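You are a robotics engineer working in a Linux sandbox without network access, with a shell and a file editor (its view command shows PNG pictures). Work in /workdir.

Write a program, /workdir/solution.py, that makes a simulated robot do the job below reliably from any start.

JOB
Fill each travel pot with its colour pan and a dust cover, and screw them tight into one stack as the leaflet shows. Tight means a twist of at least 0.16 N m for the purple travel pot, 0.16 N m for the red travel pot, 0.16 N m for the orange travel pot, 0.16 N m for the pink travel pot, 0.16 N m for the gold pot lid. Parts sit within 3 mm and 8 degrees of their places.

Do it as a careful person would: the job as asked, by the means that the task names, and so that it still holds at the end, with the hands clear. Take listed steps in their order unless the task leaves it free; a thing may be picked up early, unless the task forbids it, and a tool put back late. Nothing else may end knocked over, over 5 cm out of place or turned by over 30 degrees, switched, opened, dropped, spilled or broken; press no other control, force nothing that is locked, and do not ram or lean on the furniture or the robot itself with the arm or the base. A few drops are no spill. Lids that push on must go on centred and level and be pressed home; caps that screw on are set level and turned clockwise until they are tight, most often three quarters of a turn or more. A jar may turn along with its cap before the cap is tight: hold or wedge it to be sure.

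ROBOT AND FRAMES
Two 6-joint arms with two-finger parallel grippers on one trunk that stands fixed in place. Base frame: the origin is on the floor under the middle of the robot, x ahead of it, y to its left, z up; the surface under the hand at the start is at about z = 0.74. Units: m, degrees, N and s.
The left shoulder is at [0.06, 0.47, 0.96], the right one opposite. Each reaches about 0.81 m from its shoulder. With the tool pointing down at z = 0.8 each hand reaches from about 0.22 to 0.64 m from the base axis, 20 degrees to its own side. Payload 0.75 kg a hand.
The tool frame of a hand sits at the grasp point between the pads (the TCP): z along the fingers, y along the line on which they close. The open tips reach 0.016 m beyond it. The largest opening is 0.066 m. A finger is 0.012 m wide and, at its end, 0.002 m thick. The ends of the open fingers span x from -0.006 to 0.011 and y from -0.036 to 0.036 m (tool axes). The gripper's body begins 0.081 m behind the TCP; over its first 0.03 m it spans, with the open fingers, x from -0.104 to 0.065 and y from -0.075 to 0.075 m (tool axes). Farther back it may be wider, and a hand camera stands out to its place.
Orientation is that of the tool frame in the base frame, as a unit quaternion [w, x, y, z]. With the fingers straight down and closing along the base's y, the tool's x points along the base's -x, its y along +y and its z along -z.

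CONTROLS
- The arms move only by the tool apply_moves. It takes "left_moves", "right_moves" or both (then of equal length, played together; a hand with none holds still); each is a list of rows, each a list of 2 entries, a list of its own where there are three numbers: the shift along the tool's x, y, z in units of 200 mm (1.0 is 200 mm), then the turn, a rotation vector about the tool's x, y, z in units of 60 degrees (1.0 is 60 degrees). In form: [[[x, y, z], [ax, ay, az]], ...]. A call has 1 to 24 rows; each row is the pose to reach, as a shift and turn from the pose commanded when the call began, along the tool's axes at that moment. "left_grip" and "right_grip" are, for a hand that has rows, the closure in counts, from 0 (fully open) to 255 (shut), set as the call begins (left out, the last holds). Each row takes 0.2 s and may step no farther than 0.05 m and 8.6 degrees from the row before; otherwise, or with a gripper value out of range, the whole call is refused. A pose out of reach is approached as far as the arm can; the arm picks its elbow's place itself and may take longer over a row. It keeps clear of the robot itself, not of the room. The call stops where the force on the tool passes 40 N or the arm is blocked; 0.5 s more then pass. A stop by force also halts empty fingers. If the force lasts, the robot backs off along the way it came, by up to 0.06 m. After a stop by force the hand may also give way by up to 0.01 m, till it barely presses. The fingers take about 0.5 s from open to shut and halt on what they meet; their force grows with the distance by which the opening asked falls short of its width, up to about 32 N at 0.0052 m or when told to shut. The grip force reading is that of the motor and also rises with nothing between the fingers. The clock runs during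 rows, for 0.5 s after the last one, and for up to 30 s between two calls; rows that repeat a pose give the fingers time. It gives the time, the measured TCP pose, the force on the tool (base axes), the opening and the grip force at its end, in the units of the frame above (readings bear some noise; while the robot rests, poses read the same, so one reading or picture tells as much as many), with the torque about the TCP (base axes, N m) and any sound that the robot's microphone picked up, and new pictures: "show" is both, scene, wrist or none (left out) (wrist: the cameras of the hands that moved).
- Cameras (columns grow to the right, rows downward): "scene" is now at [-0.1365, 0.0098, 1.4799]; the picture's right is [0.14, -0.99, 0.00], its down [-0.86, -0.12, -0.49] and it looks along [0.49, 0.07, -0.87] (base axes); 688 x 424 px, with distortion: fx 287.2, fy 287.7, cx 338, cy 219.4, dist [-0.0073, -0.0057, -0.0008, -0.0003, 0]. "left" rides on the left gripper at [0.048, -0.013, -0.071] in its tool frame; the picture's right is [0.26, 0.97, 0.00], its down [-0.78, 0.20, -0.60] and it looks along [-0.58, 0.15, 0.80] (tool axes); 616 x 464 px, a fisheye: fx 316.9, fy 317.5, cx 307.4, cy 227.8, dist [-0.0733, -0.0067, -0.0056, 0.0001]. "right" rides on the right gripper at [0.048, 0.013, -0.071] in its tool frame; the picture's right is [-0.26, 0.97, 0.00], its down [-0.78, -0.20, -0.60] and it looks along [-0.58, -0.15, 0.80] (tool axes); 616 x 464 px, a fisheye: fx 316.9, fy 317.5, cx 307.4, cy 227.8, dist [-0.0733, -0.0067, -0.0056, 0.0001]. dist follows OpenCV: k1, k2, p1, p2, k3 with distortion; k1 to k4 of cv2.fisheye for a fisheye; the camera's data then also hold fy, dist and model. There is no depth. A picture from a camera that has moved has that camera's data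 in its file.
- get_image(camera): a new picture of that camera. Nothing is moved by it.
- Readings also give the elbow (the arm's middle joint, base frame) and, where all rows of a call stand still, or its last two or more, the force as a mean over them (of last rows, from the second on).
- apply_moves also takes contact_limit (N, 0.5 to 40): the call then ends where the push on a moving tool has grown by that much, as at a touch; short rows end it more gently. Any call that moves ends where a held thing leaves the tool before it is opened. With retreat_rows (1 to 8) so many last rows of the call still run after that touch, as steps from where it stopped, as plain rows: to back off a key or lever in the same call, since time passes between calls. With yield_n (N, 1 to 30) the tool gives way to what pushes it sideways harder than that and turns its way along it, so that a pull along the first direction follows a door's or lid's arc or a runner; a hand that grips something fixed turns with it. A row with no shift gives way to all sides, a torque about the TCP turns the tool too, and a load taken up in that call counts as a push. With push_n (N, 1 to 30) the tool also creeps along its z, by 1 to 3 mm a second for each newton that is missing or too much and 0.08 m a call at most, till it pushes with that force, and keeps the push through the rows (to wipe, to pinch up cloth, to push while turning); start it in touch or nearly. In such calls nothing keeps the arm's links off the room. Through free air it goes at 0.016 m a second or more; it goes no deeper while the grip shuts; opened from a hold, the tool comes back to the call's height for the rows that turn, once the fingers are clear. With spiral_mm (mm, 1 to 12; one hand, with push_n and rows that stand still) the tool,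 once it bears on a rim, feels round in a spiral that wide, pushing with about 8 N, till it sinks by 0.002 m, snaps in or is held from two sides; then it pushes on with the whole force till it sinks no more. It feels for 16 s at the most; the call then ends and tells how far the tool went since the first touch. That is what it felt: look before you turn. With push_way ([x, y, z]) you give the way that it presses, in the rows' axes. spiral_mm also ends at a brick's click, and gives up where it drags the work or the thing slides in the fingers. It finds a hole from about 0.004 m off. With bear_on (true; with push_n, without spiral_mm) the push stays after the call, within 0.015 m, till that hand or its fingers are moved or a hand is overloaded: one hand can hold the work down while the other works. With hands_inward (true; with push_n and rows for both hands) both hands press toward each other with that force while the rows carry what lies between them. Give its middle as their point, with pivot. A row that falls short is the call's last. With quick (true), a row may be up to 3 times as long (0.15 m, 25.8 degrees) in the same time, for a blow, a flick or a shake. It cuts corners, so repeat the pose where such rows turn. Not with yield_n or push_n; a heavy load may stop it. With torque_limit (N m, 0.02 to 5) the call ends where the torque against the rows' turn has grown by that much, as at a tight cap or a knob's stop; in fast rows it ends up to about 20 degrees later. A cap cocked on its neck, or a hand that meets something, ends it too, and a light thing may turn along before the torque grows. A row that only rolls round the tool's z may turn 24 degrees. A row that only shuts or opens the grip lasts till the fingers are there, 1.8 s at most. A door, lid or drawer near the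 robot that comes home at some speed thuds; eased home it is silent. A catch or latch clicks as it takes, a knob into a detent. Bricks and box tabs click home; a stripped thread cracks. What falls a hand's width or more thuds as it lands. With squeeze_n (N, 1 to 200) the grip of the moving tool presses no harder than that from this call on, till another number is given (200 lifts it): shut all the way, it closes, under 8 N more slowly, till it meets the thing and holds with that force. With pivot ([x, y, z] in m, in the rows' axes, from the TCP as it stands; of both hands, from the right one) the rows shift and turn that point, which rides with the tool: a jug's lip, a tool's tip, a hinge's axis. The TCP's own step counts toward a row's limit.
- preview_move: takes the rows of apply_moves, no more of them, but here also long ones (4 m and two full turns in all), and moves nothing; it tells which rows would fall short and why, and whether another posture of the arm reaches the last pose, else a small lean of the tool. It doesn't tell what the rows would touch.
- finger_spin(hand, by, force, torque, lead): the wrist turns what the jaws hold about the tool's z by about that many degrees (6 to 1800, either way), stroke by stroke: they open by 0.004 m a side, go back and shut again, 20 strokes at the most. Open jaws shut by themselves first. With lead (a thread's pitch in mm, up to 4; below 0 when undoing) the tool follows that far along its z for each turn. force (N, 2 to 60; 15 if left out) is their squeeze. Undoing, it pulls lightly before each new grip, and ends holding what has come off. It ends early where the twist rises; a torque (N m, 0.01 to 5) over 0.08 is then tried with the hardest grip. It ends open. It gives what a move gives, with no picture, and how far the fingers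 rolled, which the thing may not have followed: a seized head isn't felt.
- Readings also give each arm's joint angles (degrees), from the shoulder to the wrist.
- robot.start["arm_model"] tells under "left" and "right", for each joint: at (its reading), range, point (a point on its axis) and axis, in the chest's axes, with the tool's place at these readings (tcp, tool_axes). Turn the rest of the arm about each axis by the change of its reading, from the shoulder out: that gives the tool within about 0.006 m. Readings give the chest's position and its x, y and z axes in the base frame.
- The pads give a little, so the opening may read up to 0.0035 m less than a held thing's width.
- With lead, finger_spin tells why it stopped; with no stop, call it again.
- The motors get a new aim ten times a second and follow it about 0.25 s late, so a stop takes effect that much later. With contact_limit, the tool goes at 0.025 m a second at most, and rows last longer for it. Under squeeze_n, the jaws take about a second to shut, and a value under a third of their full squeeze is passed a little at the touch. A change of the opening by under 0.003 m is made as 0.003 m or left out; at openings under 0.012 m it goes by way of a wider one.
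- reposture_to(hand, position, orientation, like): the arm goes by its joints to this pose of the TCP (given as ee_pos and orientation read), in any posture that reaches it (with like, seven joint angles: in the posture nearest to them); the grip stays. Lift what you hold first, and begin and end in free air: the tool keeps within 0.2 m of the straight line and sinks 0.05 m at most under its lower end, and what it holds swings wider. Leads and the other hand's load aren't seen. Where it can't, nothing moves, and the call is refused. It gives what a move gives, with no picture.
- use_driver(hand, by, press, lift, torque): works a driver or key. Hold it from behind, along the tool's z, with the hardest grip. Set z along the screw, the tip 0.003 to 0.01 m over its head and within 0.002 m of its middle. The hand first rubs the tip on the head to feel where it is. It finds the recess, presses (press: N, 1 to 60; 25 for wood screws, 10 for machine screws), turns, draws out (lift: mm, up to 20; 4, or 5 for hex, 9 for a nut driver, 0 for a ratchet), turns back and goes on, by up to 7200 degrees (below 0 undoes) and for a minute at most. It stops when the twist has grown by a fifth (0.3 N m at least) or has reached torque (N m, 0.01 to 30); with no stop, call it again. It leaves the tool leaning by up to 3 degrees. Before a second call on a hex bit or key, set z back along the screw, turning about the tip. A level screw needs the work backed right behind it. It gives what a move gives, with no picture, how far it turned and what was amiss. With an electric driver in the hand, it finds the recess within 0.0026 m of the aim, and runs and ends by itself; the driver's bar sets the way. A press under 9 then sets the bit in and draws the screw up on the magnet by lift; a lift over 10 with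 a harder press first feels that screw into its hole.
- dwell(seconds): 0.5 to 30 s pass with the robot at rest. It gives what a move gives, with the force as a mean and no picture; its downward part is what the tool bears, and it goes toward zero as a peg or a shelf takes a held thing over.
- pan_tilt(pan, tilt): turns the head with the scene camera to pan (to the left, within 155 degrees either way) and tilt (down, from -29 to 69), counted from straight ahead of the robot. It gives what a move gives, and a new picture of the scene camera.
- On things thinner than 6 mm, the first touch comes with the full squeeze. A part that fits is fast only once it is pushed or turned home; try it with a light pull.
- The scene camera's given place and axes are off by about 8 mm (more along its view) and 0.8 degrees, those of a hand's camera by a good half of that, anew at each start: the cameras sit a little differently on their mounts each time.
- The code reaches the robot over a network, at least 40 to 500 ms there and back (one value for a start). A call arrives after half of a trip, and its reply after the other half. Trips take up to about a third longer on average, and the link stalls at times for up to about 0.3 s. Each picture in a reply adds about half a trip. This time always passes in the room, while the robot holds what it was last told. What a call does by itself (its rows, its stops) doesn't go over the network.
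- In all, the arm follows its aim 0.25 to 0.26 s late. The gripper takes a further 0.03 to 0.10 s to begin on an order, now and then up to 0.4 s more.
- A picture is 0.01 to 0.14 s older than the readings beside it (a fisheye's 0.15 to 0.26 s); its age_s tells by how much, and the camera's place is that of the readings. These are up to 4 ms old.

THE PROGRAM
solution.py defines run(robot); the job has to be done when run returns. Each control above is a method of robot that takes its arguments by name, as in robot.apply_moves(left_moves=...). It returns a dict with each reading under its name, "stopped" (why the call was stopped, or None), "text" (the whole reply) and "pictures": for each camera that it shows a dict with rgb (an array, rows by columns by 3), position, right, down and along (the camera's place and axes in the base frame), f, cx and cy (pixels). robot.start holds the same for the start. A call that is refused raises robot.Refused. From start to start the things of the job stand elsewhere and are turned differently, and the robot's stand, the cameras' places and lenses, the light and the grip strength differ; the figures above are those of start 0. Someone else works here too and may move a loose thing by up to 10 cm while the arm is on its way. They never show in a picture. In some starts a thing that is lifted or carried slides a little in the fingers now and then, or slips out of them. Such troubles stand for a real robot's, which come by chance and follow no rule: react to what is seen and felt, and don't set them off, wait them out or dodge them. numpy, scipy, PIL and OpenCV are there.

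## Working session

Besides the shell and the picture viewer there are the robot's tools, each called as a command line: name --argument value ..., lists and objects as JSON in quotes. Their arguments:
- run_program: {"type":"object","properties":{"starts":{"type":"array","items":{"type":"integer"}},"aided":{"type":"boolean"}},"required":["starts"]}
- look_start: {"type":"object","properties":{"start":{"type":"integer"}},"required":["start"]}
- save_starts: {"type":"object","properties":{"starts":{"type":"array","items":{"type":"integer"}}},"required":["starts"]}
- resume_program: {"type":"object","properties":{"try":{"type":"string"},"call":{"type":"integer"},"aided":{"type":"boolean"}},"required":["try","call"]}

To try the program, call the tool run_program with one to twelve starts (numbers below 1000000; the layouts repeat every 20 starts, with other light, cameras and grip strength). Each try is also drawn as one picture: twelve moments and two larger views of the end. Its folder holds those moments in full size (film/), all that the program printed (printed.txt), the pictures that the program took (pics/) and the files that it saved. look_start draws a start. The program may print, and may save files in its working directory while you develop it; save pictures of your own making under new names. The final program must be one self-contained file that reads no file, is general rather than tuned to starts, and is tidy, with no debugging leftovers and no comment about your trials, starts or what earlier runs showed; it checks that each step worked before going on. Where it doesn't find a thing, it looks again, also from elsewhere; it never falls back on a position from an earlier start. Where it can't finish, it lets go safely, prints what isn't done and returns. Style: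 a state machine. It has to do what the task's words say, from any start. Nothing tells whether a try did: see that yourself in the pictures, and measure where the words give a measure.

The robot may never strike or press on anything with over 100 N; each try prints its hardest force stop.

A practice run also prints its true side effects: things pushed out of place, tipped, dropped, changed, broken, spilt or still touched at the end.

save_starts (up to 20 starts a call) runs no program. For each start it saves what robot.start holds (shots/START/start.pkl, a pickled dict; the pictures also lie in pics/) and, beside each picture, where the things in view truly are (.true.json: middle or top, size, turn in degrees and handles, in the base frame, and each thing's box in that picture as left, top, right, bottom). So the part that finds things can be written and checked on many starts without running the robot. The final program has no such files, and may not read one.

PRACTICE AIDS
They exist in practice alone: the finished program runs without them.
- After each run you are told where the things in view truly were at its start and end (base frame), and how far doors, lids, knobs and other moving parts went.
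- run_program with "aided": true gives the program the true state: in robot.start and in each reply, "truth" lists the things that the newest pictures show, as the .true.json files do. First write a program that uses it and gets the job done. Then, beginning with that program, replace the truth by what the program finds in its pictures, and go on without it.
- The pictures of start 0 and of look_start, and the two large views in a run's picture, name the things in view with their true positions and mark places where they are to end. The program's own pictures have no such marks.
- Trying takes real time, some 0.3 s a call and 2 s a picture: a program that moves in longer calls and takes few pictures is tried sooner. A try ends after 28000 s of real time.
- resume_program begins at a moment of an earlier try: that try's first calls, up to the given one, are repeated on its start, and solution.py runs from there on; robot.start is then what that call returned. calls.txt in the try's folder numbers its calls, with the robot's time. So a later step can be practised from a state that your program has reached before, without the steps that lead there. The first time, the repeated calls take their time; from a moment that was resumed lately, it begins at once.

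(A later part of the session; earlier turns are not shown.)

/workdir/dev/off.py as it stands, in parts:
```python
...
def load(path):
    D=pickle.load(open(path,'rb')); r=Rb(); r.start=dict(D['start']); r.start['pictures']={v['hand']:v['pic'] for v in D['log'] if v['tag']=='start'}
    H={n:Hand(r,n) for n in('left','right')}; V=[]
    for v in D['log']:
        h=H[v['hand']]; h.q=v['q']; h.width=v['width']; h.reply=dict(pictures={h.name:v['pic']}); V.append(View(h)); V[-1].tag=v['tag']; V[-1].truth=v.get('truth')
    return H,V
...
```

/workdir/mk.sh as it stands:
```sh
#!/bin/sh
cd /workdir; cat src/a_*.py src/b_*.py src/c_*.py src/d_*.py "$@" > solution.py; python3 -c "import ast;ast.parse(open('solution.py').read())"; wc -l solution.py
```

View /workdir/view/b.png

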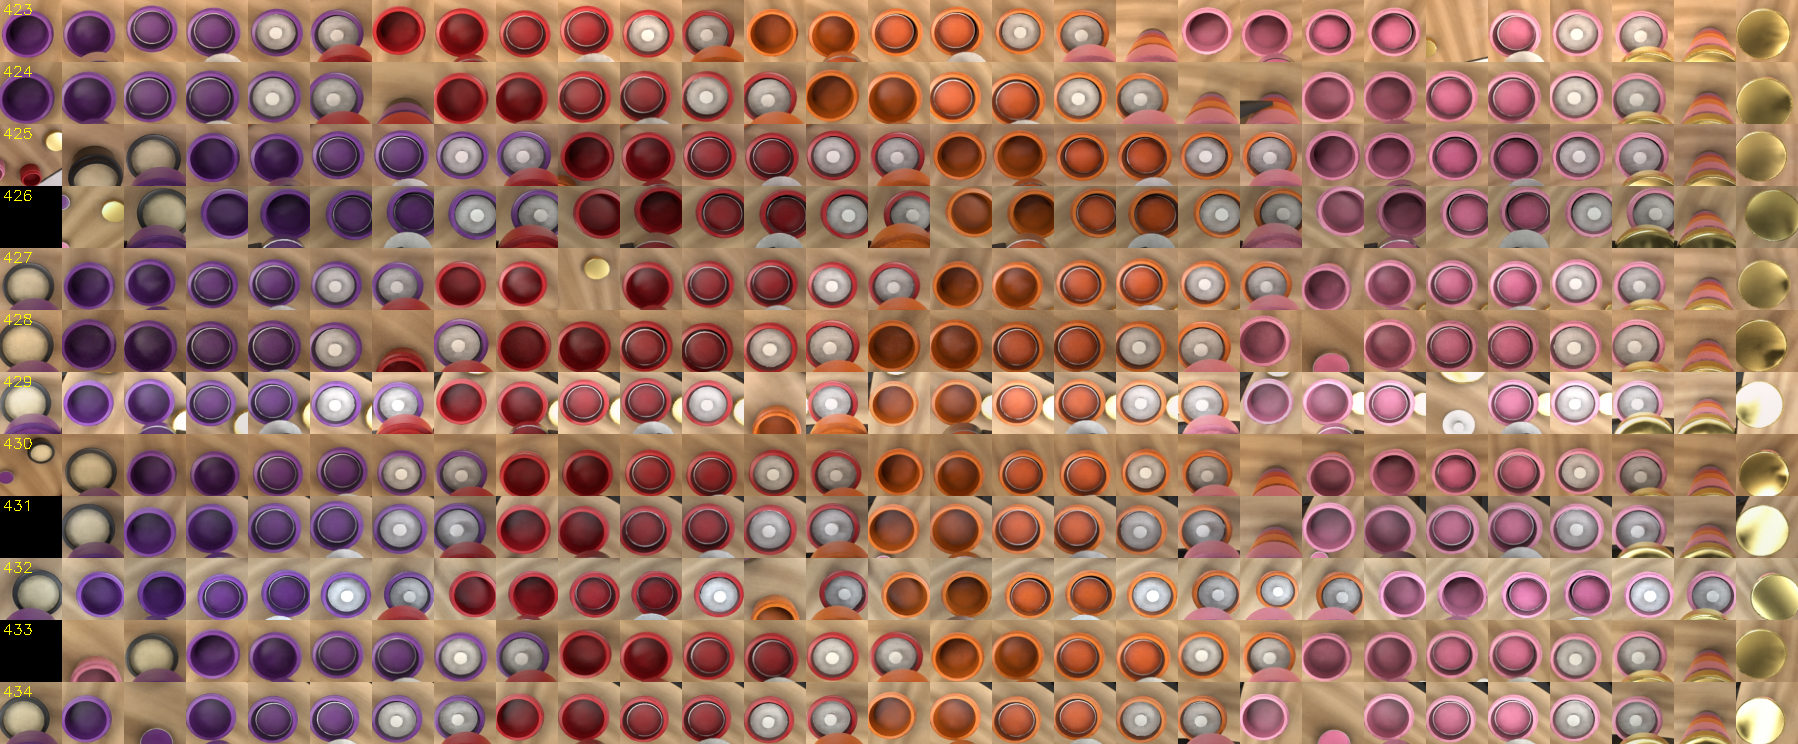

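View /workdir/view/a.png

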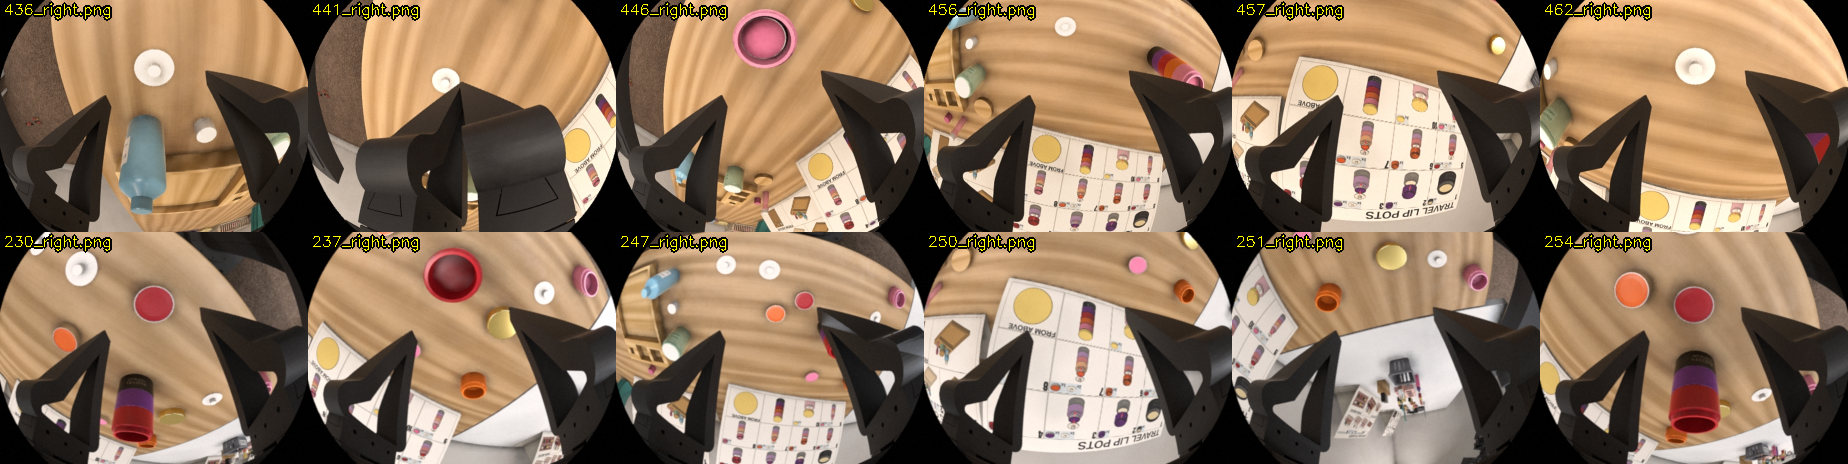

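run_program --starts '[5015,7116,9217,13318,24419,35520,46621,57722,68803,79909,81011,92114]'

```text
start 5015: the program ran to its end; ended at 1610 s after 571 calls; force stops 0; side effects: none; picture: runs/040_start5015/film.png
truly, at the start (base frame, m): black balm pot middle [0.503, -0.09, 0.756], turned 146.0 degrees; purple colour pan middle [0.587, -0.074, 0.745], turned -172.0 degrees; dust cover middle [0.457, -0.188, 0.745], turned 161.0 degrees; red colour pan middle [0.409, -0.046, 0.745], turned -2.0 degrees; dust cover middle [0.546, -0.21, 0.745], turned 127.0 degrees; orange colour pan middle [0.408, -0.311, 0.745], turned -87.0 degrees; dust cover middle [0.405, 0.084, 0.745], turned -2.0 degrees; pink colour pan middle [0.314, -0.295, 0.745], turned -168.0 degrees; dust cover middle [0.312, -0.193, 0.745], turned 133.0 degrees; purple travel pot middle [0.34, 0.064, 0.756], turned -102.0 degrees; red travel pot middle [0.298, 0.146, 0.756], turned -131.0 degrees; orange travel pot middle [0.481, 0.139, 0.756], turned -95.0 degrees; pink travel pot middle [0.485, 0.032, 0.756], turned 61.0 degrees; gold pot lid middle [0.29, -0.029, 0.746], turned 16.0 degrees; micellar water bottle middle [0.328, -0.42, 0.791], turned -90.0 degrees; white bottle cap middle [0.398, -0.42, 0.749], turned -90.0 degrees
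truly, at the end (base frame, m): black balm pot middle [0.34, -0.159, 0.756], turned 146.0 degrees; dust cover middle [0.457, -0.188, 0.745], turned 161.0 degrees; red colour pan middle [0.409, -0.046, 0.745], turned -2.0 degrees; dust cover middle [0.546, -0.21, 0.745], turned 127.0 degrees; orange colour pan middle [0.408, -0.311, 0.745], turned -87.0 degrees; dust cover middle [0.405, 0.084, 0.745], turned -2.0 degrees; pink colour pan middle [0.314, -0.295, 0.745], turned -168.0 degrees; dust cover middle [0.34, -0.158, 0.791], turned 134.0 degrees; purple travel pot middle [0.34, -0.159, 0.781], turned -175.0 degrees; red travel pot middle [0.296, 0.033, 0.763], turned -141.0 degrees; orange travel pot middle [0.481, 0.139, 0.756], turned -95.0 degrees; pink travel pot middle [0.485, 0.032, 0.756], turned 61.0 degrees; gold pot lid middle [0.284, 0.069, 0.746], turned 16.0 degrees; micellar water bottle middle [0.328, -0.42, 0.791], turned -90.0 degrees; white bottle cap middle [0.398, -0.42, 0.749], turned -90.0 degrees; cotton pad jar middle [0.478, -0.415, 0.773], turned -90.0 degrees
Trouble after 3 of 13 steps: the red pot is not where it was
Trouble after 3 of 13 steps: the red pot is not found
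Trouble after 3 of 13 steps: the red pot is not where it was
Trouble after 3 of 13 steps: the red pot is not where it was
Trouble after 3 of 13 steps: the red pot is not found
Trouble after 3 of 13 steps: the red pot is not where it was
Trouble after 3 of 13 steps: the red pot is not found
Trouble after 3 of 13 steps: the red pot is not found
Trouble after 3 of 13 steps: the red pot is not where it was
Trouble after 3 of 13 steps: the red pot is not where it was
Trouble after 3 of 13 steps: the red pot is not found
Trouble after 3 of 13 steps: the red pot is not where it was
Trouble after 3 of 13 steps: the red pot is not found
Trouble after 3 of 13 steps: the red pot is not where it was
Trouble after 3 of 13 steps: too many tries
Not done: red pot, red pan, cover, orange pot, orange pan, cover, pink pot, pink pan, cover, lid

start 7116: the program ran to its end; ended at 1020 s after 492 calls; force stops 0; side effects: none; picture: runs/040_start7116/film.png
truly, at the start (base frame, m): black balm pot middle [0.412, 0.241, 0.756], turned -31.0 degrees; purple colour pan middle [0.599, -0.151, 0.745], turned 73.0 degrees; dust cover middle [0.5, 0.109, 0.745], turned -142.0 degrees; red colour pan middle [0.391, 0.153, 0.745], turned 100.0 degrees; dust cover middle [0.333, -0.057, 0.745], turned 48.0 degrees; orange colour pan middle [0.575, 0.053, 0.745], turned 50.0 degrees; dust cover middle [0.495, -0.145, 0.745], turned 94.0 degrees; pink colour pan middle [0.495, -0.073, 0.745], turned 73.0 degrees; dust cover middle [0.355, -0.154, 0.745], turned -135.0 degrees; purple travel pot middle [0.563, 0.184, 0.756], turned -2.0 degrees; red travel pot middle [0.33, 0.242, 0.756], turned 113.0 degrees; orange travel pot middle [0.573, -0.03, 0.756], turned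 -110.0 degrees; pink travel pot middle [0.393, 0.078, 0.756], turned -174.0 degrees; gold pot lid middle [0.406, -0.04, 0.746], turned 168.0 degrees; micellar water bottle middle [0.328, -0.32, 0.791], turned -90.0 degrees; white bottle cap middle [0.398, -0.32, 0.749], turned -90.0 degrees
truly, at the end (base frame, m): black balm pot middle [0.337, -0.181, 0.756], turned -42.0 degrees; dust cover middle [0.338, -0.182, 0.867], turned -179.0 degrees; purple travel pot middle [0.337, -0.181, 0.781], turned -126.0 degrees; red travel pot middle [0.337, -0.181, 0.806], turned 7.0 degrees; orange travel pot middle [0.337, -0.181, 0.831], turned -53.0 degrees; pink travel pot middle [0.337, -0.181, 0.857], turned 124.0 degrees; gold pot lid middle [0.337, -0.181, 0.872], turned 130.0 degrees; micellar water bottle middle [0.328, -0.32, 0.791], turned -90.0 degrees; white bottle cap middle [0.398, -0.32, 0.749], turned -90.0 degrees; bamboo caddy middle [0.428, -0.475, 0.756], turned -90.0 degrees; cotton pad jar middle [0.478, -0.315, 0.773], turned -90.0 degrees; toss basket middle [0.508, 0.535, 0.768], turned -90.0 degrees; pink lip cream middle [0.463, 0.655, 0.773], turned -98.0 degrees; bamboo jar lid middle [0.568, -0.31, 0.747], turned -90.0 degrees; face brush middle [0.623, -0.41, 0.787], turned -90.0 degrees
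Trouble after 0 of 13 steps: the black pot is not where it was
The stack is filled and tight.

start 9217: the program ran to its end; ended at 1032 s after 513 calls; force stops 0; side effects: none; picture: runs/040_start9217/film.png
truly, at the start (base frame, m): black balm pot middle [0.559, -0.176, 0.756], turned 106.0 degrees; purple colour pan middle [0.514, -0.345, 0.745], turned -56.0 degrees; dust cover middle [0.437, 0.053, 0.745], turned 162.0 degrees; red colour pan middle [0.333, -0.224, 0.745], turned -83.0 degrees; dust cover middle [0.399, -0.346, 0.745], turned -116.0 degrees; orange colour pan middle [0.342, -0.122, 0.745], turned -60.0 degrees; dust cover middle [0.551, -0.273, 0.745], turned 27.0 degrees; pink colour pan middle [0.482, -0.156, 0.745], turned -51.0 degrees; dust cover middle [0.429, -0.23, 0.745], turned -124.0 degrees; purple travel pot middle [0.514, -0.026, 0.756], turned -158.0 degrees; red travel pot middle [0.356, 0.098, 0.756], turned 115.0 degrees; orange travel pot middle [0.457, 0.137, 0.756], turned 34.0 degrees; pink travel pot middle [0.412, -0.106, 0.756], turned 5.0 degrees; gold pot lid middle [0.581, 0.066, 0.746], turned 166.0 degrees; micellar water bottle middle [0.378, -0.47, 0.791], turned -90.0 degrees; white bottle cap middle [0.448, -0.47, 0.749], turned -90.0 degrees
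truly, at the end (base frame, m): black balm pot middle [0.373, -0.024, 0.756], turned 174.0 degrees; purple travel pot middle [0.373, -0.024, 0.781], turned -130.0 degrees; red travel pot middle [0.373, -0.024, 0.806], turned 172.0 degrees; orange travel pot middle [0.373, -0.024, 0.831], turned 145.0 degrees; pink travel pot middle [0.373, -0.024, 0.857], turned 136.0 degrees; gold pot lid middle [0.373, -0.024, 0.872], turned -8.0 degrees; micellar water bottle middle [0.378, -0.47, 0.791], turned -90.0 degrees; white bottle cap middle [0.448, -0.47, 0.749], turned -90.0 degrees; cotton pad jar middle [0.528, -0.465, 0.773], turned -90.0 degrees; pink lip cream middle [0.513, 0.505, 0.773], turned -98.0 degrees; purple lip cream middle [0.513, 0.57, 0.773], turned -88.0 degrees; toss basket middle [0.558, 0.385, 0.768], turned -90.0 degrees; brown lip cream middle [0.588, 0.505, 0.789], turned -83.0 degrees; bamboo caddy middle [0.478, -0.625, 0.756], turned -90.0 degrees; orange lip cream middle [0.588, 0.57, 0.789], turned -93.0 degrees
Trouble after 0 of 13 steps: the purple pot is not where it was
The stack is filled and tight.

start 13318: the program ran to its end; ended at 1051 s after 469 calls; force stops 0; side effects: none; picture: runs/040_start13318/film.png
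truly, at the start (base frame, m): black balm pot middle [0.482, 0.021, 0.756], turned -161.0 degrees; purple colour pan middle [0.372, 0.058, 0.745], turned -132.0 degrees; dust cover middle [0.61, 0.207, 0.745], turned 33.0 degrees; red colour pan middle [0.599, 0.091, 0.745], turned 43.0 degrees; dust cover middle [0.555, -0.042, 0.745], turned -33.0 degrees; orange colour pan middle [0.295, 0.131, 0.745], turned -102.0 degrees; dust cover middle [0.368, -0.076, 0.745], turned -172.0 degrees; pink colour pan middle [0.332, 0.228, 0.745], turned -149.0 degrees; dust cover middle [0.456, 0.114, 0.745], turned 150.0 degrees; purple travel pot middle [0.426, 0.286, 0.756], turned 67.0 degrees; red travel pot middle [0.594, 0.38, 0.756], turned 54.0 degrees; orange travel pot middle [0.424, 0.195, 0.756], turned 41.0 degrees; pink travel pot middle [0.534, 0.2, 0.756], turned -69.0 degrees; gold pot lid middle [0.309, 0.303, 0.746], turned -23.0 degrees; micellar water bottle middle [0.328, -0.17, 0.791], turned -90.0 degrees; white bottle cap middle [0.398, -0.17, 0.749], turned -90.0 degrees
truly, at the end (base frame, m): black balm pot middle [0.351, 0.095, 0.756], turned 153.0 degrees; purple travel pot middle [0.351, 0.095, 0.781], turned -30.0 degrees; red travel pot middle [0.351, 0.095, 0.806], turned -67.0 degrees; orange travel pot middle [0.351, 0.095, 0.831], turned -35.0 degrees; pink travel pot middle [0.351, 0.095, 0.857], turned -133.0 degrees; gold pot lid middle [0.351, 0.095, 0.872], turned -79.0 degrees; micellar water bottle middle [0.328, -0.17, 0.791], turned -90.0 degrees; bamboo caddy middle [0.428, -0.325, 0.756], turned -90.0 degrees; white bottle cap middle [0.398, -0.17, 0.749], turned -90.0 degrees; cotton pad jar middle [0.478, -0.165,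 0.773], turned -90.0 degrees
Trouble after 8 of 13 steps: the cover is not where it was
The stack is filled and tight.

start 24419: the program ran to its end; ended at 1055 s after 527 calls; force stops 0; side effects: none; picture: runs/040_start24419/film.png
truly, at the start (base frame, m): black balm pot middle [0.385, -0.016, 0.756], turned -95.0 degrees; purple colour pan middle [0.321, 0.055, 0.745], turned 16.0 degrees; dust cover middle [0.635, -0.059, 0.745], turned 176.0 degrees; red colour pan middle [0.402, -0.121, 0.745], turned 168.0 degrees; dust cover middle [0.561, -0.124, 0.745], turned -171.0 degrees; orange colour pan middle [0.489, -0.151, 0.745], turned 76.0 degrees; dust cover middle [0.488, -0.282, 0.745], turned 161.0 degrees; pink colour pan middle [0.51, 0.029, 0.745], turned 168.0 degrees; dust cover middle [0.407, -0.233, 0.745], turned -45.0 degrees; purple travel pot middle [0.586, 0.036, 0.756], turned 0.0 degrees; red travel pot middle [0.351, 0.156, 0.756], turned -41.0 degrees; orange travel pot middle [0.628, 0.12, 0.756], turned 37.0 degrees; pink travel pot middle [0.536, 0.155, 0.756], turned 37.0 degrees; gold pot lid middle [0.415, 0.064, 0.746], turned 34.0 degrees; micellar water bottle middle [0.378, -0.37, 0.791], turned -90.0 degrees; white bottle cap middle [0.448, -0.37, 0.749], turned -90.0 degrees
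truly, at the end (base frame, m): black balm pot middle [0.367, -0.03, 0.756], turned -158.0 degrees; purple travel pot middle [0.367, -0.03, 0.781], turned -119.0 degrees; red travel pot middle [0.367, -0.03, 0.806], turned -50.0 degrees; orange travel pot middle [0.367, -0.03, 0.831], turned 144.0 degrees; pink travel pot middle [0.367, -0.03, 0.857], turned 135.0 degrees; gold pot lid middle [0.367, -0.03, 0.872], turned -95.0 degrees; micellar water bottle middle [0.378, -0.37, 0.791], turned -90.0 degrees; white bottle cap middle [0.448, -0.37, 0.749], turned -90.0 degrees; cotton pad jar middle [0.528, -0.365, 0.773], turned -90.0 degrees; bamboo caddy middle [0.478, -0.525, 0.756], turned -90.0 degrees; toss basket middle [0.558, 0.485, 0.768], turned -90.0 degrees
The stack is filled and tight.

start 35520: the program ran to its end; ended at 944 s after 497 calls; force stops 0; side effects: none; picture: runs/040_start35520/film.png
truly, at the start (base frame, m): black balm pot middle [0.536, -0.113, 0.756], turned 122.0 degrees; purple colour pan middle [0.371, -0.239, 0.745], turned 27.0 degrees; dust cover middle [0.278, -0.207, 0.745], turned 70.0 degrees; red colour pan middle [0.516, 0.042, 0.745], turned 69.0 degrees; dust cover middle [0.503, -0.248, 0.745], turned -5.0 degrees; orange colour pan middle [0.329, -0.125, 0.745], turned -118.0 degrees; dust cover middle [0.435, -0.111, 0.745], turned -30.0 degrees; pink colour pan middle [0.427, 0.035, 0.745], turned -9.0 degrees; dust cover middle [0.403, 0.196, 0.745], turned 149.0 degrees; purple travel pot middle [0.486, 0.112, 0.756], turned -14.0 degrees; red travel pot middle [0.312, 0.094, 0.756], turned -107.0 degrees; orange travel pot middle [0.31, 0.181, 0.756], turned -164.0 degrees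; pink travel pot middle [0.586, 0.163, 0.756], turned -74.0 degrees; gold pot lid middle [0.336, -0.047, 0.746], turned -76.0 degrees; micellar water bottle middle [0.328, -0.37, 0.791], turned -90.0 degrees; white bottle cap middle [0.398, -0.37, 0.749], turned -90.0 degrees
truly, at the end (base frame, m): black balm pot middle [0.45, -0.121, 0.756], turned 34.0 degrees; dust cover middle [0.45, -0.121, 0.867], turned 71.0 degrees; purple travel pot middle [0.45, -0.121, 0.781], turned 175.0 degrees; red travel pot middle [0.45, -0.121, 0.806], turned 144.0 degrees; orange travel pot middle [0.45, -0.121, 0.831], turned 83.0 degrees; pink travel pot middle [0.45, -0.121, 0.857], turned 160.0 degrees; gold pot lid middle [0.45, -0.121, 0.872], turned -157.0 degrees; micellar water bottle middle [0.328, -0.37, 0.791], turned -90.0 degrees; white bottle cap middle [0.398, -0.37, 0.749], turned -90.0 degrees; cotton pad jar middle [0.478, -0.365, 0.773], turned -90.0 degrees; bamboo caddy middle [0.428, -0.525, 0.756], turned -90.0 degrees; toss basket middle [0.508, 0.485, 0.768], turned -90.0 degrees; pink lip cream middle [0.463, 0.605, 0.773], turned -98.0 degrees; bamboo jar lid middle [0.568, -0.36, 0.747], turned -90.0 degrees; brown lip cream middle [0.538, 0.605, 0.789], turned -83.0 degrees; purple lip cream middle [0.463, 0.67, 0.773], turned -88.0 degrees
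The stack is filled and tight.

start 46621: the program ran to its end; ended at 822 s after 419 calls; force stops 0; side effects: none; picture: runs/040_start46621/film.png
truly, at the start (base frame, m): black balm pot middle [0.333, -0.113, 0.756], turned 122.0 degrees; purple colour pan middle [0.607, 0.036, 0.745], turned -15.0 degrees; dust cover middle [0.66, -0.095, 0.745], turned 35.0 degrees; red colour pan middle [0.345, 0.083, 0.745], turned -162.0 degrees; dust cover middle [0.568, -0.051, 0.745], turned -90.0 degrees; orange colour pan middle [0.552, -0.131, 0.745], turned -5.0 degrees; dust cover middle [0.376, -0.342, 0.745], turned -83.0 degrees; pink colour pan middle [0.454, -0.28, 0.745], turned 142.0 degrees; dust cover middle [0.344, -0.257, 0.745], turned 16.0 degrees; purple travel pot middle [0.475, -0.154, 0.756], turned -106.0 degrees; red travel pot middle [0.359, 0.001, 0.756], turned 175.0 degrees; orange travel pot middle [0.63, -0.19, 0.756], turned -85.0 degrees; pink travel pot middle [0.447, 0.068, 0.756], turned 173.0 degrees; gold pot lid middle [0.449, -0.073, 0.746], turned -124.0 degrees; micellar water bottle middle [0.378, -0.47, 0.791], turned -90.0 degrees; cotton pad jar middle [0.528, -0.465, 0.773], turned -90.0 degrees
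truly, at the end (base frame, m): black balm pot middle [0.336, -0.142, 0.756], turned 99.0 degrees; pink colour pan middle [0.337, -0.144, 0.856], turned 157.0 degrees; purple travel pot middle [0.336, -0.142, 0.781], turned -145.0 degrees; red travel pot middle [0.336, -0.142, 0.806], turned 120.0 degrees; orange travel pot middle [0.336, -0.142, 0.831], turned -104.0 degrees; pink travel pot middle [0.336, -0.142, 0.857], turned 111.0 degrees; gold pot lid middle [0.336, -0.142, 0.872], turned -156.0 degrees; micellar water bottle middle [0.378, -0.47, 0.791], turned -90.0 degrees; white bottle cap middle [0.448, -0.47, 0.749], turned -90.0 degrees; pink lip cream middle [0.513, 0.505, 0.773], turned -98.0 degrees; cotton pad jar middle [0.528, -0.465, 0.773], turned -90.0 degrees; toss basket middle [0.558, 0.385, 0.768], turned -90.0 degrees; purple lip cream middle [0.513, 0.57, 0.773], turned -88.0 degrees; brown lip cream middle [0.588, 0.505, 0.789], turned -83.0 degrees; bamboo caddy middle [0.478, -0.625, 0.756], turned -90.0 degrees; orange lip cream middle [0.588, 0.57, 0.789], turned -93.0 degrees
The stack is filled and tight.

start 57722: the program ran to its end; ended at 1093 s after 524 calls; force stops 0; side effects: none; picture: runs/040_start57722/film.png
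truly, at the start (base frame, m): black balm pot middle [0.527, -0.206, 0.756], turned 162.0 degrees; purple colour pan middle [0.48, 0.055, 0.745], turned 74.0 degrees; dust cover middle [0.416, 0.056, 0.745], turned 34.0 degrees; red colour pan middle [0.304, 0.079, 0.745], turned 124.0 degrees; dust cover middle [0.571, -0.033, 0.745], turned -93.0 degrees; orange colour pan middle [0.363, -0.187, 0.745], turned 141.0 degrees; dust cover middle [0.364, -0.264, 0.745], turned -1.0 degrees; pink colour pan middle [0.48, -0.081, 0.745], turned 73.0 degrees; dust cover middle [0.486, -0.012, 0.745], turned 145.0 degrees; purple travel pot middle [0.346, -0.089, 0.756], turned -2.0 degrees; red travel pot middle [0.471, 0.219, 0.756], turned -118.0 degrees; orange travel pot middle [0.569, 0.17, 0.756], turned -58.0 degrees; pink travel pot middle [0.371, 0.207, 0.756], turned 70.0 degrees; gold pot lid middle [0.462, 0.132, 0.746], turned -130.0 degrees; micellar water bottle middle [0.328, -0.32, 0.791], turned -90.0 degrees; white bottle cap middle [0.398, -0.32, 0.749], turned -90.0 degrees
truly, at the end (base frame, m): black balm pot middle [0.336, 0.201, 0.756], turned -154.0 degrees; purple travel pot middle [0.336, 0.201, 0.781], turned -55.0 degrees; red travel pot middle [0.336, 0.201, 0.806], turned 163.0 degrees; orange travel pot middle [0.336, 0.201, 0.831], turned -126.0 degrees; pink travel pot middle [0.336, 0.201, 0.857], turned 14.0 degrees; gold pot lid middle [0.336, 0.201, 0.872], turned 178.0 degrees; micellar water bottle middle [0.328, -0.32, 0.791], turned -90.0 degrees; white bottle cap middle [0.398, -0.32, 0.749], turned -90.0 degrees; bamboo caddy middle [0.428, -0.475, 0.756], turned -90.0 degrees; cotton pad jar middle [0.478, -0.315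, 0.773], turned -90.0 degrees; toss basket middle [0.508, 0.535, 0.768], turned -90.0 degrees; pink lip cream middle [0.463, 0.655, 0.773], turned -98.0 degrees; bamboo jar lid middle [0.568, -0.31, 0.747], turned -90.0 degrees; face brush middle [0.623, -0.41, 0.787], turned -90.0 degrees
Trouble after 7 of 13 steps: stopped in row 6 (left hand): the held thing left the tool; the commanded pose is now the measured one
The stack is filled and tight.

start 68803: the program ran to its end; ended at 1037 s after 469 calls; force stops 0; side effects: none; picture: runs/040_start68803/film.png
truly, at the start (base frame, m): black balm pot middle [0.492, -0.104, 0.756], turned -143.0 degrees; purple colour pan middle [0.606, -0.157, 0.745], turned 73.0 degrees; dust cover middle [0.58, -0.336, 0.745], turned -105.0 degrees; red colour pan middle [0.506, -0.354, 0.745], turned -25.0 degrees; dust cover middle [0.392, -0.396, 0.745], turned 26.0 degrees; orange colour pan middle [0.505, -0.204, 0.745], turned -151.0 degrees; dust cover middle [0.404, 0.02, 0.745], turned 11.0 degrees; pink colour pan middle [0.317, -0.165, 0.745], turned -23.0 degrees; dust cover middle [0.481, -0.286, 0.745], turned 149.0 degrees; purple travel pot middle [0.397, -0.133, 0.756], turned 12.0 degrees; red travel pot middle [0.588, -0.022, 0.756], turned 122.0 degrees; orange travel pot middle [0.376, 0.09, 0.756], turned -80.0 degrees; pink travel pot middle [0.336, -0.019, 0.756], turned -1.0 degrees; gold pot lid middle [0.553, 0.062, 0.746], turned 9.0 degrees; micellar water bottle middle [0.378, -0.47, 0.791], turned -90.0 degrees; white bottle cap middle [0.448, -0.47, 0.749], turned -90.0 degrees
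truly, at the end (base frame, m): black balm pot middle [0.449, -0.089, 0.756], turned -118.0 degrees; purple travel pot middle [0.449, -0.089, 0.781], turned 2.0 degrees; red travel pot middle [0.449, -0.089, 0.806], turned 154.0 degrees; orange travel pot middle [0.449, -0.089, 0.831], turned -1.0 degrees; pink travel pot middle [0.449, -0.089, 0.857], turned 149.0 degrees; gold pot lid middle [0.449, -0.089, 0.872], turned -179.0 degrees; micellar water bottle middle [0.378, -0.47, 0.791], turned -90.0 degrees; white bottle cap middle [0.448, -0.47, 0.749], turned -90.0 degrees; cotton pad jar middle [0.528, -0.465, 0.773], turned -90.0 degrees; pink lip cream middle [0.513, 0.505, 0.773], turned -98.0 degrees; toss basket middle [0.558, 0.385, 0.768], turned -90.0 degrees; purple lip cream middle [0.513, 0.57, 0.773], turned -88.0 degrees; brown lip cream middle [0.588, 0.505, 0.789], turned -83.0 degrees; bamboo caddy middle [0.478, -0.625, 0.756], turned -90.0 degrees; orange lip cream middle [0.588, 0.57, 0.789], turned -93.0 degrees
Trouble after 8 of 13 steps: the cover is not where it was
The stack is filled and tight.

start 79909: the program ran to its end; ended at 1251 s after 515 calls; force stops 0; side effects: none; picture: runs/040_start79909/film.png
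truly, at the start (base frame, m): black balm pot middle [0.5, 0.074, 0.756], turned 18.0 degrees; purple colour pan middle [0.728, -0.324, 0.745], turned 169.0 degrees; dust cover middle [0.641, -0.14, 0.745], turned -56.0 degrees; red colour pan middle [0.399, -0.202, 0.745], turned 164.0 degrees; dust cover middle [0.416, -0.033, 0.745], turned -137.0 degrees; orange colour pan middle [0.663, -0.278, 0.745], turned -22.0 degrees; dust cover middle [0.594, -0.035, 0.745], turned -179.0 degrees; pink colour pan middle [0.531, -0.282, 0.745], turned -162.0 degrees; dust cover middle [0.644, 0.075, 0.745], turned 165.0 degrees; purple travel pot middle [0.532, 0.182, 0.756], turned 133.0 degrees; red travel pot middle [0.562, -0.114, 0.756], turned 146.0 degrees; orange travel pot middle [0.466, -0.12, 0.756], turned 111.0 degrees; pink travel pot middle [0.403, 0.074, 0.756], turned -153.0 degrees; gold pot lid middle [0.375, -0.107, 0.746], turned 86.0 degrees; bamboo caddy middle [0.528, -0.575, 0.756], turned -90.0 degrees; micellar water bottle middle [0.428, -0.42, 0.791], turned -90.0 degrees
truly, at the end (base frame, m): black balm pot middle [0.382, -0.176, 0.756], turned 5.0 degrees; dust cover middle [0.382, -0.176, 0.867], turned 122.0 degrees; purple travel pot middle [0.382, -0.176, 0.781], turned 47.0 degrees; red travel pot middle [0.382, -0.176, 0.806], turned 82.0 degrees; orange travel pot middle [0.382, -0.176, 0.831], turned 52.0 degrees; pink travel pot middle [0.382, -0.176, 0.857], turned 141.0 degrees; gold pot lid middle [0.382, -0.176, 0.872], turned 87.0 degrees; micellar water bottle middle [0.428, -0.42, 0.791], turned -90.0 degrees; white bottle cap middle [0.498, -0.42, 0.749], turned -90.0 degrees; cotton pad jar middle [0.578, -0.415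, 0.773], turned -90.0 degrees; pink lip cream middle [0.563, 0.555, 0.773], turned -98.0 degrees; toss basket middle [0.608, 0.435, 0.768], turned -90.0 degrees; bamboo caddy middle [0.528, -0.575, 0.756], turned -90.0 degrees
Trouble after 5 of 13 steps: the cover is not where it was
The stack is filled and tight.

start 81011: the program ran to its end; ended at 698 s after 224 calls; force stops 0; side effects: none; picture: runs/040_start81011/film.png
truly, at the start (base frame, m): black balm pot middle [0.611, -0.08, 0.756], turned 53.0 degrees; purple colour pan middle [0.447, -0.147, 0.745], turned -80.0 degrees; dust cover middle [0.595, 0.043, 0.745], turned 125.0 degrees; red colour pan middle [0.489, 0.054, 0.745], turned -95.0 degrees; dust cover middle [0.454, -0.214, 0.745], turned -136.0 degrees; orange colour pan middle [0.334, -0.081, 0.745], turned 141.0 degrees; dust cover middle [0.589, -0.186, 0.745], turned 27.0 degrees; pink colour pan middle [0.352, -0.273, 0.745], turned 73.0 degrees; dust cover middle [0.559, -0.267, 0.745], turned -178.0 degrees; purple travel pot middle [0.478, -0.301, 0.756], turned -169.0 degrees; red travel pot middle [0.393, 0.031, 0.756], turned -12.0 degrees; orange travel pot middle [0.477, -0.029, 0.756], turned -83.0 degrees; pink travel pot middle [0.373, 0.14, 0.756], turned -65.0 degrees; gold pot lid middle [0.472, 0.128, 0.746], turned 81.0 degrees; micellar water bottle middle [0.378, -0.42, 0.791], turned -90.0 degrees; white bottle cap middle [0.448, -0.42, 0.749], turned -90.0 degrees
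truly, at the end (base frame, m): black balm pot middle [0.657, -0.052, 0.756], turned 50.0 degrees; purple colour pan middle [0.447, -0.147, 0.745], turned -80.0 degrees; dust cover middle [0.595, 0.043, 0.745], turned 125.0 degrees; red colour pan middle [0.489, 0.054, 0.745], turned -95.0 degrees; dust cover middle [0.454, -0.214, 0.745], turned -136.0 degrees; orange colour pan middle [0.334, -0.081, 0.745], turned 141.0 degrees; dust cover middle [0.589, -0.186, 0.745], turned 27.0 degrees; pink colour pan middle [0.352, -0.273, 0.745], turned 73.0 degrees; dust cover middle [0.559, -0.267, 0.745], turned -178.0 degrees; purple travel pot middle [0.478, -0.301, 0.756], turned -169.0 degrees; red travel pot middle [0.393, 0.031, 0.756], turned -12.0 degrees; orange travel pot middle [0.477, -0.029, 0.756], turned -83.0 degrees; pink travel pot middle [0.373, 0.14, 0.756], turned -65.0 degrees; gold pot lid middle [0.472, 0.128, 0.746], turned 81.0 degrees; micellar water bottle middle [0.378, -0.42, 0.791], turned -90.0 degrees; white bottle cap middle [0.448, -0.42, 0.749], turned -90.0 degrees
Trouble after 0 of 13 steps: the black pot is not where it was
Trouble after 0 of 13 steps: no way to move the black pot
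Trouble after 0 of 13 steps: no way to move the black pot
Trouble after 0 of 13 steps: no way to move the black pot
Trouble after 0 of 13 steps: no way to move the black pot
Trouble after 0 of 13 steps: no way to move the black pot
Trouble after 0 of 13 steps: no way to move the black pot
Trouble after 0 of 13 steps: no way to move the black pot
Trouble after 0 of 13 steps: no way to move the black pot
Trouble after 0 of 13 steps: no way to move the black pot
Trouble after 0 of 13 steps: no way to move the black pot
Trouble after 0 of 13 steps: no way to move the black pot
Trouble after 0 of 13 steps: too many tries
Not done: purple pot, purple pan, cover, red pot, red pan, cover, orange pot, orange pan, cover, pink pot, pink pan, cover, lid

start 92114: the program ran to its end; ended at 985 s after 466 calls; force stops 0; side effects: none; picture: runs/040_start92114/film.png
truly, at the start (base frame, m): black balm pot middle [0.508, -0.052, 0.756], turned -179.0 degrees; purple colour pan middle [0.446, -0.124, 0.745], turned 118.0 degrees; dust cover middle [0.348, -0.264, 0.745], turned -99.0 degrees; red colour pan middle [0.592, -0.276, 0.745], turned -48.0 degrees; dust cover middle [0.617, -0.11, 0.745], turned -67.0 degrees; orange colour pan middle [0.474, -0.261, 0.745], turned -175.0 degrees; dust cover middle [0.486, 0.023, 0.745], turned 169.0 degrees; pink colour pan middle [0.413, -0.063, 0.745], turned -80.0 degrees; dust cover middle [0.391, 0.027, 0.745], turned -55.0 degrees; purple travel pot middle [0.543, -0.167, 0.756], turned 76.0 degrees; red travel pot middle [0.61, 0.086, 0.756], turned -77.0 degrees; orange travel pot middle [0.513, 0.133, 0.756], turned -46.0 degrees; pink travel pot middle [0.375, 0.111, 0.756], turned -66.0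 degrees; gold pot lid middle [0.6, 0.01, 0.746], turned 6.0 degrees; micellar water bottle middle [0.378, -0.42, 0.791], turned -90.0 degrees; white bottle cap middle [0.448, -0.42, 0.749], turned -90.0 degrees
truly, at the end (base frame, m): black balm pot middle [0.345, -0.16, 0.756], turned 117.0 degrees; purple travel pot middle [0.345, -0.16, 0.781], turned -8.0 degrees; red travel pot middle [0.345, -0.16, 0.806], turned 177.0 degrees; orange travel pot middle [0.345, -0.16, 0.831], turned -160.0 degrees; pink travel pot middle [0.345, -0.16, 0.857], turned -132.0 degrees; gold pot lid middle [0.345, -0.16, 0.872], turned -52.0 degrees; micellar water bottle middle [0.378, -0.42, 0.791], turned -90.0 degrees; white bottle cap middle [0.448, -0.42, 0.749], turned -90.0 degrees; cotton pad jar middle [0.528, -0.415, 0.773], turned -90.0 degrees; pink lip cream middle [0.513, 0.555, 0.773], turned -98.0 degrees; toss basket middle [0.558, 0.435, 0.768], turned -90.0 degrees; bamboo caddy middle [0.478, -0.575, 0.756], turned -90.0 degrees; brown lip cream middle [0.588, 0.555, 0.789], turned -83.0 degrees
Trouble after 12 of 13 steps: the lid is not where it was
The stack is filled and tight.
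```

```bash
cd /workdir; ls runs/040_start5015/pics/*.png | sed 's/.*\///' | sort -n | head -42 | tr '\n' ' '; echo; ls runs/040_start81011/pics/*.png | sed 's/.*\///' | sort -n | head -28 | tr '\n' ' '; ./mk.sh dev/hook.py
cat > dev/x7.py <<'E'
import pickle,glob,numpy as np
for p in sorted(glob.glob('runs/0[23]*/log.pkl')):
    D=pickle.load(open(p,'rb'))['log']; last={}; handled=set()
    for k,v in enumerate(D):
        for t in v['truth'] or []:
            n=t['name']
            if not any(w in n for w in('travel','balm','colour pan','gold','dust')): continue
            c=np.array(t['centre']); key=t.get('id',n)
            if 'dust' in n or c[2]>0.7575: last.pop(key,None); continue
            if key in last and 0.02<np.linalg.norm(c-last[key][0])<0.11 and not any(w['load'] and w['load'][0].split()[0]==n.split()[0] for w in D[last[key][1]:k+1]):
                a=last[key][0]; d=lambda x:min(np.hypot(x[0]-.06,abs(x[1])-.47),9)
                print(p[5:-8],n,'views',last[key][1],k,D[k-1]['tag'],v['tag'],a[:2].round(3),c[:2].round(3),'reach %.3f -> %.3f'%(d(a),d(c)))
            last[key]=c,k
E
python3 dev/x7.py
```

```text
000_left.png 000_right.png 000_scene.png 003_left.png 005_left.png 006_left.png 007_left.png 010_left.png 013_right.png 015_right.png 016_right.png 017_right.png 020_right.png 022_right.png 031_right.png 036_right.png 043_right.png 050_left.png 056_left.png 063_right.png 073_right.png 124_right.png 125_right.png 130_right.png 135_right.png 139_right.png 145_right.png 146_right.png 153_right.png 158_right.png 161_left.png 168_left.png 175_right.png 180_right.png 182_left.png 183_left.png 184_left.png 186_left.png 188_left.png 190_right.png 192_right.png 193_right.png 
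000_left.png 000_right.png 000_scene.png 003_left.png 005_left.png 006_left.png 007_left.png 010_left.png 013_right.png 015_right.png 016_right.png 017_right.png 020_right.png 022_right.png 029_left.png 030_left.png 032_left.png 033_left.png 036_left.png 039_right.png 041_right.png 042_right.png 043_right.png 046_right.png 053_left.png 055_left.png 056_left.png 057_left.png 1508 solution.py
022_start8 orange travel pot views 35 36 inspect pick [0.453 0.149] [0.522 0.161] reach 0.507 -> 0.556
023_start10 black balm pot views 13 14 put pick [0.459 0.011] [0.467 0.078] reach 0.608 -> 0.565
023_start11 pink colour pan views 15 16 put pick [ 0.352 -0.273] [ 0.328 -0.351] reach 0.352 -> 0.293
023_start14 black balm pot views 11 12 survey pick [ 0.508 -0.052] [ 0.564 -0.092] reach 0.613 -> 0.630
023_start8 purple travel pot views 15 16 put pick [ 0.285 -0.123] [ 0.301 -0.184] reach 0.414 -> 0.374
024_start16 orange travel pot views 37 38 inspect pick [ 0.573 -0.03 ] [ 0.572 -0.088] reach 0.676 -> 0.639
024_start2 pink travel pot views 11 12 survey pick [0.371 0.207] [0.373 0.121] reach 0.407 -> 0.469
024_start3 purple travel pot views 13 14 put pick [ 0.397 -0.133] [ 0.408 -0.183] reach 0.477 -> 0.451
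024_start3 orange colour pan views 57 58 search search [ 0.505 -0.204] [ 0.472 -0.228] reach 0.518 -> 0.478
024_start4 black balm pot views 13 14 put pick [ 0.491 -0.159] [ 0.536 -0.222] reach 0.531 -> 0.537
024_start9 gold pot lid views 11 12 survey pick [ 0.375 -0.107] [ 0.379 -0.137] reach 0.481 -> 0.461
025_start16 red travel pot views 27 28 inspect pick [0.33  0.242] [0.289 0.19 ] reach 0.353 -> 0.362
027_start130 black balm pot views 13 14 put pick [0.459 0.011] [ 0.462 -0.043] reach 0.608 -> 0.586
027_start134 orange colour pan views 38 39 inspect pick [ 0.474 -0.261] [ 0.395 -0.314] reach 0.464 -> 0.370
028_start201 orange colour pan views 46 47 inspect pick [ 0.552 -0.131] [ 0.462 -0.14 ] reach 0.597 -> 0.520
028_start203 purple travel pot views 13 14 put pick [ 0.397 -0.133] [ 0.332 -0.11 ] reach 0.477 -> 0.451
028_start204 black balm pot views 13 14 put pick [ 0.491 -0.159] [ 0.522 -0.217] reach 0.531 -> 0.527
028_start205 orange colour pan views 41 42 inspect pick [ 0.327 -0.347] [ 0.355 -0.418] reach 0.294 -> 0.300
034_start202 black balm pot views 13 14 put pick [ 0.527 -0.206] [ 0.478 -0.178] reach 0.536 -> 0.510
034_start321 pink travel pot views 46 47 inspect pick [0.447 0.068] [0.356 0.054] reach 0.558 -> 0.511
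034_start372 red travel pot views 13 14 put pick [0.467 0.082] [0.417 0.027] reach 0.562 -> 0.569
034_start372 red travel pot views 19 20 pick put [0.417 0.027] [0.368 0.049] reach 0.569 -> 0.522
036_start405 black balm pot views 40 41 set_on review [ 0.445 -0.094] [ 0.462 -0.121] reach 0.538 -> 0.532
037_start421 red colour pan views 29 30 pick review [0.345 0.083] [0.366 0.018] reach 0.481 -> 0.546
```

run_program --starts '[5015,81011]' --aided true

```text
start 5015: the program ran to its end; ended at 963 s after 480 calls; force stops 0; side effects: none; picture: runs/041_start5015/film.png
truly, at the start (base frame, m): black balm pot middle [0.503, -0.09, 0.756], turned 146.0 degrees; purple colour pan middle [0.587, -0.074, 0.745], turned -172.0 degrees; dust cover middle [0.457, -0.188, 0.745], turned 161.0 degrees; red colour pan middle [0.409, -0.046, 0.745], turned -2.0 degrees; dust cover middle [0.546, -0.21, 0.745], turned 127.0 degrees; orange colour pan middle [0.408, -0.311, 0.745], turned -87.0 degrees; dust cover middle [0.405, 0.084, 0.745], turned -2.0 degrees; pink colour pan middle [0.314, -0.295, 0.745], turned -168.0 degrees; dust cover middle [0.312, -0.193, 0.745], turned 133.0 degrees; purple travel pot middle [0.34, 0.064, 0.756], turned -102.0 degrees; red travel pot middle [0.298, 0.146, 0.756], turned -131.0 degrees; orange travel pot middle [0.481, 0.139, 0.756], turned -95.0 degrees; pink travel pot middle [0.485, 0.032, 0.756], turned 61.0 degrees; gold pot lid middle [0.29, -0.029, 0.746], turned 16.0 degrees; micellar water bottle middle [0.328, -0.42, 0.791], turned -90.0 degrees; white bottle cap middle [0.398, -0.42, 0.749], turned -90.0 degrees
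truly, at the end (base frame, m): black balm pot middle [0.338, -0.159, 0.756], turned 125.0 degrees; dust cover middle [0.338, -0.158, 0.867], turned -25.0 degrees; purple travel pot middle [0.338, -0.159, 0.781], turned 178.0 degrees; red travel pot middle [0.338, -0.159, 0.806], turned 147.0 degrees; orange travel pot middle [0.338, -0.159, 0.831], turned -147.0 degrees; pink travel pot middle [0.338, -0.159, 0.857], turned 2.0 degrees; gold pot lid middle [0.338, -0.159, 0.872], turned -32.0 degrees; micellar water bottle middle [0.328, -0.42, 0.791], turned -90.0 degrees; white bottle cap middle [0.398, -0.42, 0.749], turned -90.0 degrees; cotton pad jar middle [0.478, -0.415, 0.773], turned -90.0 degrees; toss basket middle [0.508, 0.435, 0.768], turned -90.0 degrees; bamboo caddy middle [0.428, -0.575, 0.756], turned -90.0 degrees; brown lip cream middle [0.538, 0.555, 0.789], turned -83.0 degrees; bamboo jar lid middle [0.568, -0.41, 0.747], turned -90.0 degrees
Trouble after 3 of 13 steps: the red pot is not where it was
The stack is filled and tight.
done 13 calls 480 views 82 real 1548

start 81011: the program ran to its end; ended at 941 s after 469 calls; force stops 0; side effects: none; picture: runs/041_start81011/film.png
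truly, at the start (base frame, m): black balm pot middle [0.611, -0.08, 0.756], turned 53.0 degrees; purple colour pan middle [0.447, -0.147, 0.745], turned -80.0 degrees; dust cover middle [0.595, 0.043, 0.745], turned 125.0 degrees; red colour pan middle [0.489, 0.054, 0.745], turned -95.0 degrees; dust cover middle [0.454, -0.214, 0.745], turned -136.0 degrees; orange colour pan middle [0.334, -0.081, 0.745], turned 141.0 degrees; dust cover middle [0.589, -0.186, 0.745], turned 27.0 degrees; pink colour pan middle [0.352, -0.273, 0.745], turned 73.0 degrees; dust cover middle [0.559, -0.267, 0.745], turned -178.0 degrees; purple travel pot middle [0.478, -0.301, 0.756], turned -169.0 degrees; red travel pot middle [0.393, 0.031, 0.756], turned -12.0 degrees; orange travel pot middle [0.477, -0.029, 0.756], turned -83.0 degrees; pink travel pot middle [0.373, 0.14, 0.756], turned -65.0 degrees; gold pot lid middle [0.472, 0.128, 0.746], turned 81.0 degrees; micellar water bottle middle [0.378, -0.42, 0.791], turned -90.0 degrees; white bottle cap middle [0.448, -0.42, 0.749], turned -90.0 degrees
truly, at the end (base frame, m): black balm pot middle [0.341, -0.19, 0.756], turned 19.0 degrees; purple travel pot middle [0.341, -0.19, 0.781], turned 160.0 degrees; red travel pot middle [0.341, -0.19, 0.806], turned -82.0 degrees; orange travel pot middle [0.341, -0.19, 0.831], turned -129.0 degrees; pink travel pot middle [0.341, -0.19, 0.857], turned -131.0 degrees; gold pot lid middle [0.341, -0.19, 0.872], turned 16.0 degrees; micellar water bottle middle [0.378, -0.42, 0.791], turned -90.0 degrees; white bottle cap middle [0.448, -0.42, 0.749], turned -90.0 degrees; cotton pad jar middle [0.528, -0.415, 0.773], turned -90.0 degrees; pink lip cream middle [0.513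, 0.555, 0.773], turned -98.0 degrees; toss basket middle [0.558, 0.435, 0.768], turned -90.0 degrees; bamboo caddy middle [0.478, -0.575, 0.756], turned -90.0 degrees; purple lip cream middle [0.513, 0.62, 0.773], turned -88.0 degrees; brown lip cream middle [0.588, 0.555, 0.789], turned -83.0 degrees
Trouble after 8 of 13 steps: the cover is not where it was
The stack is filled and tight.
done 13 calls 469 views 80 real 1505
```

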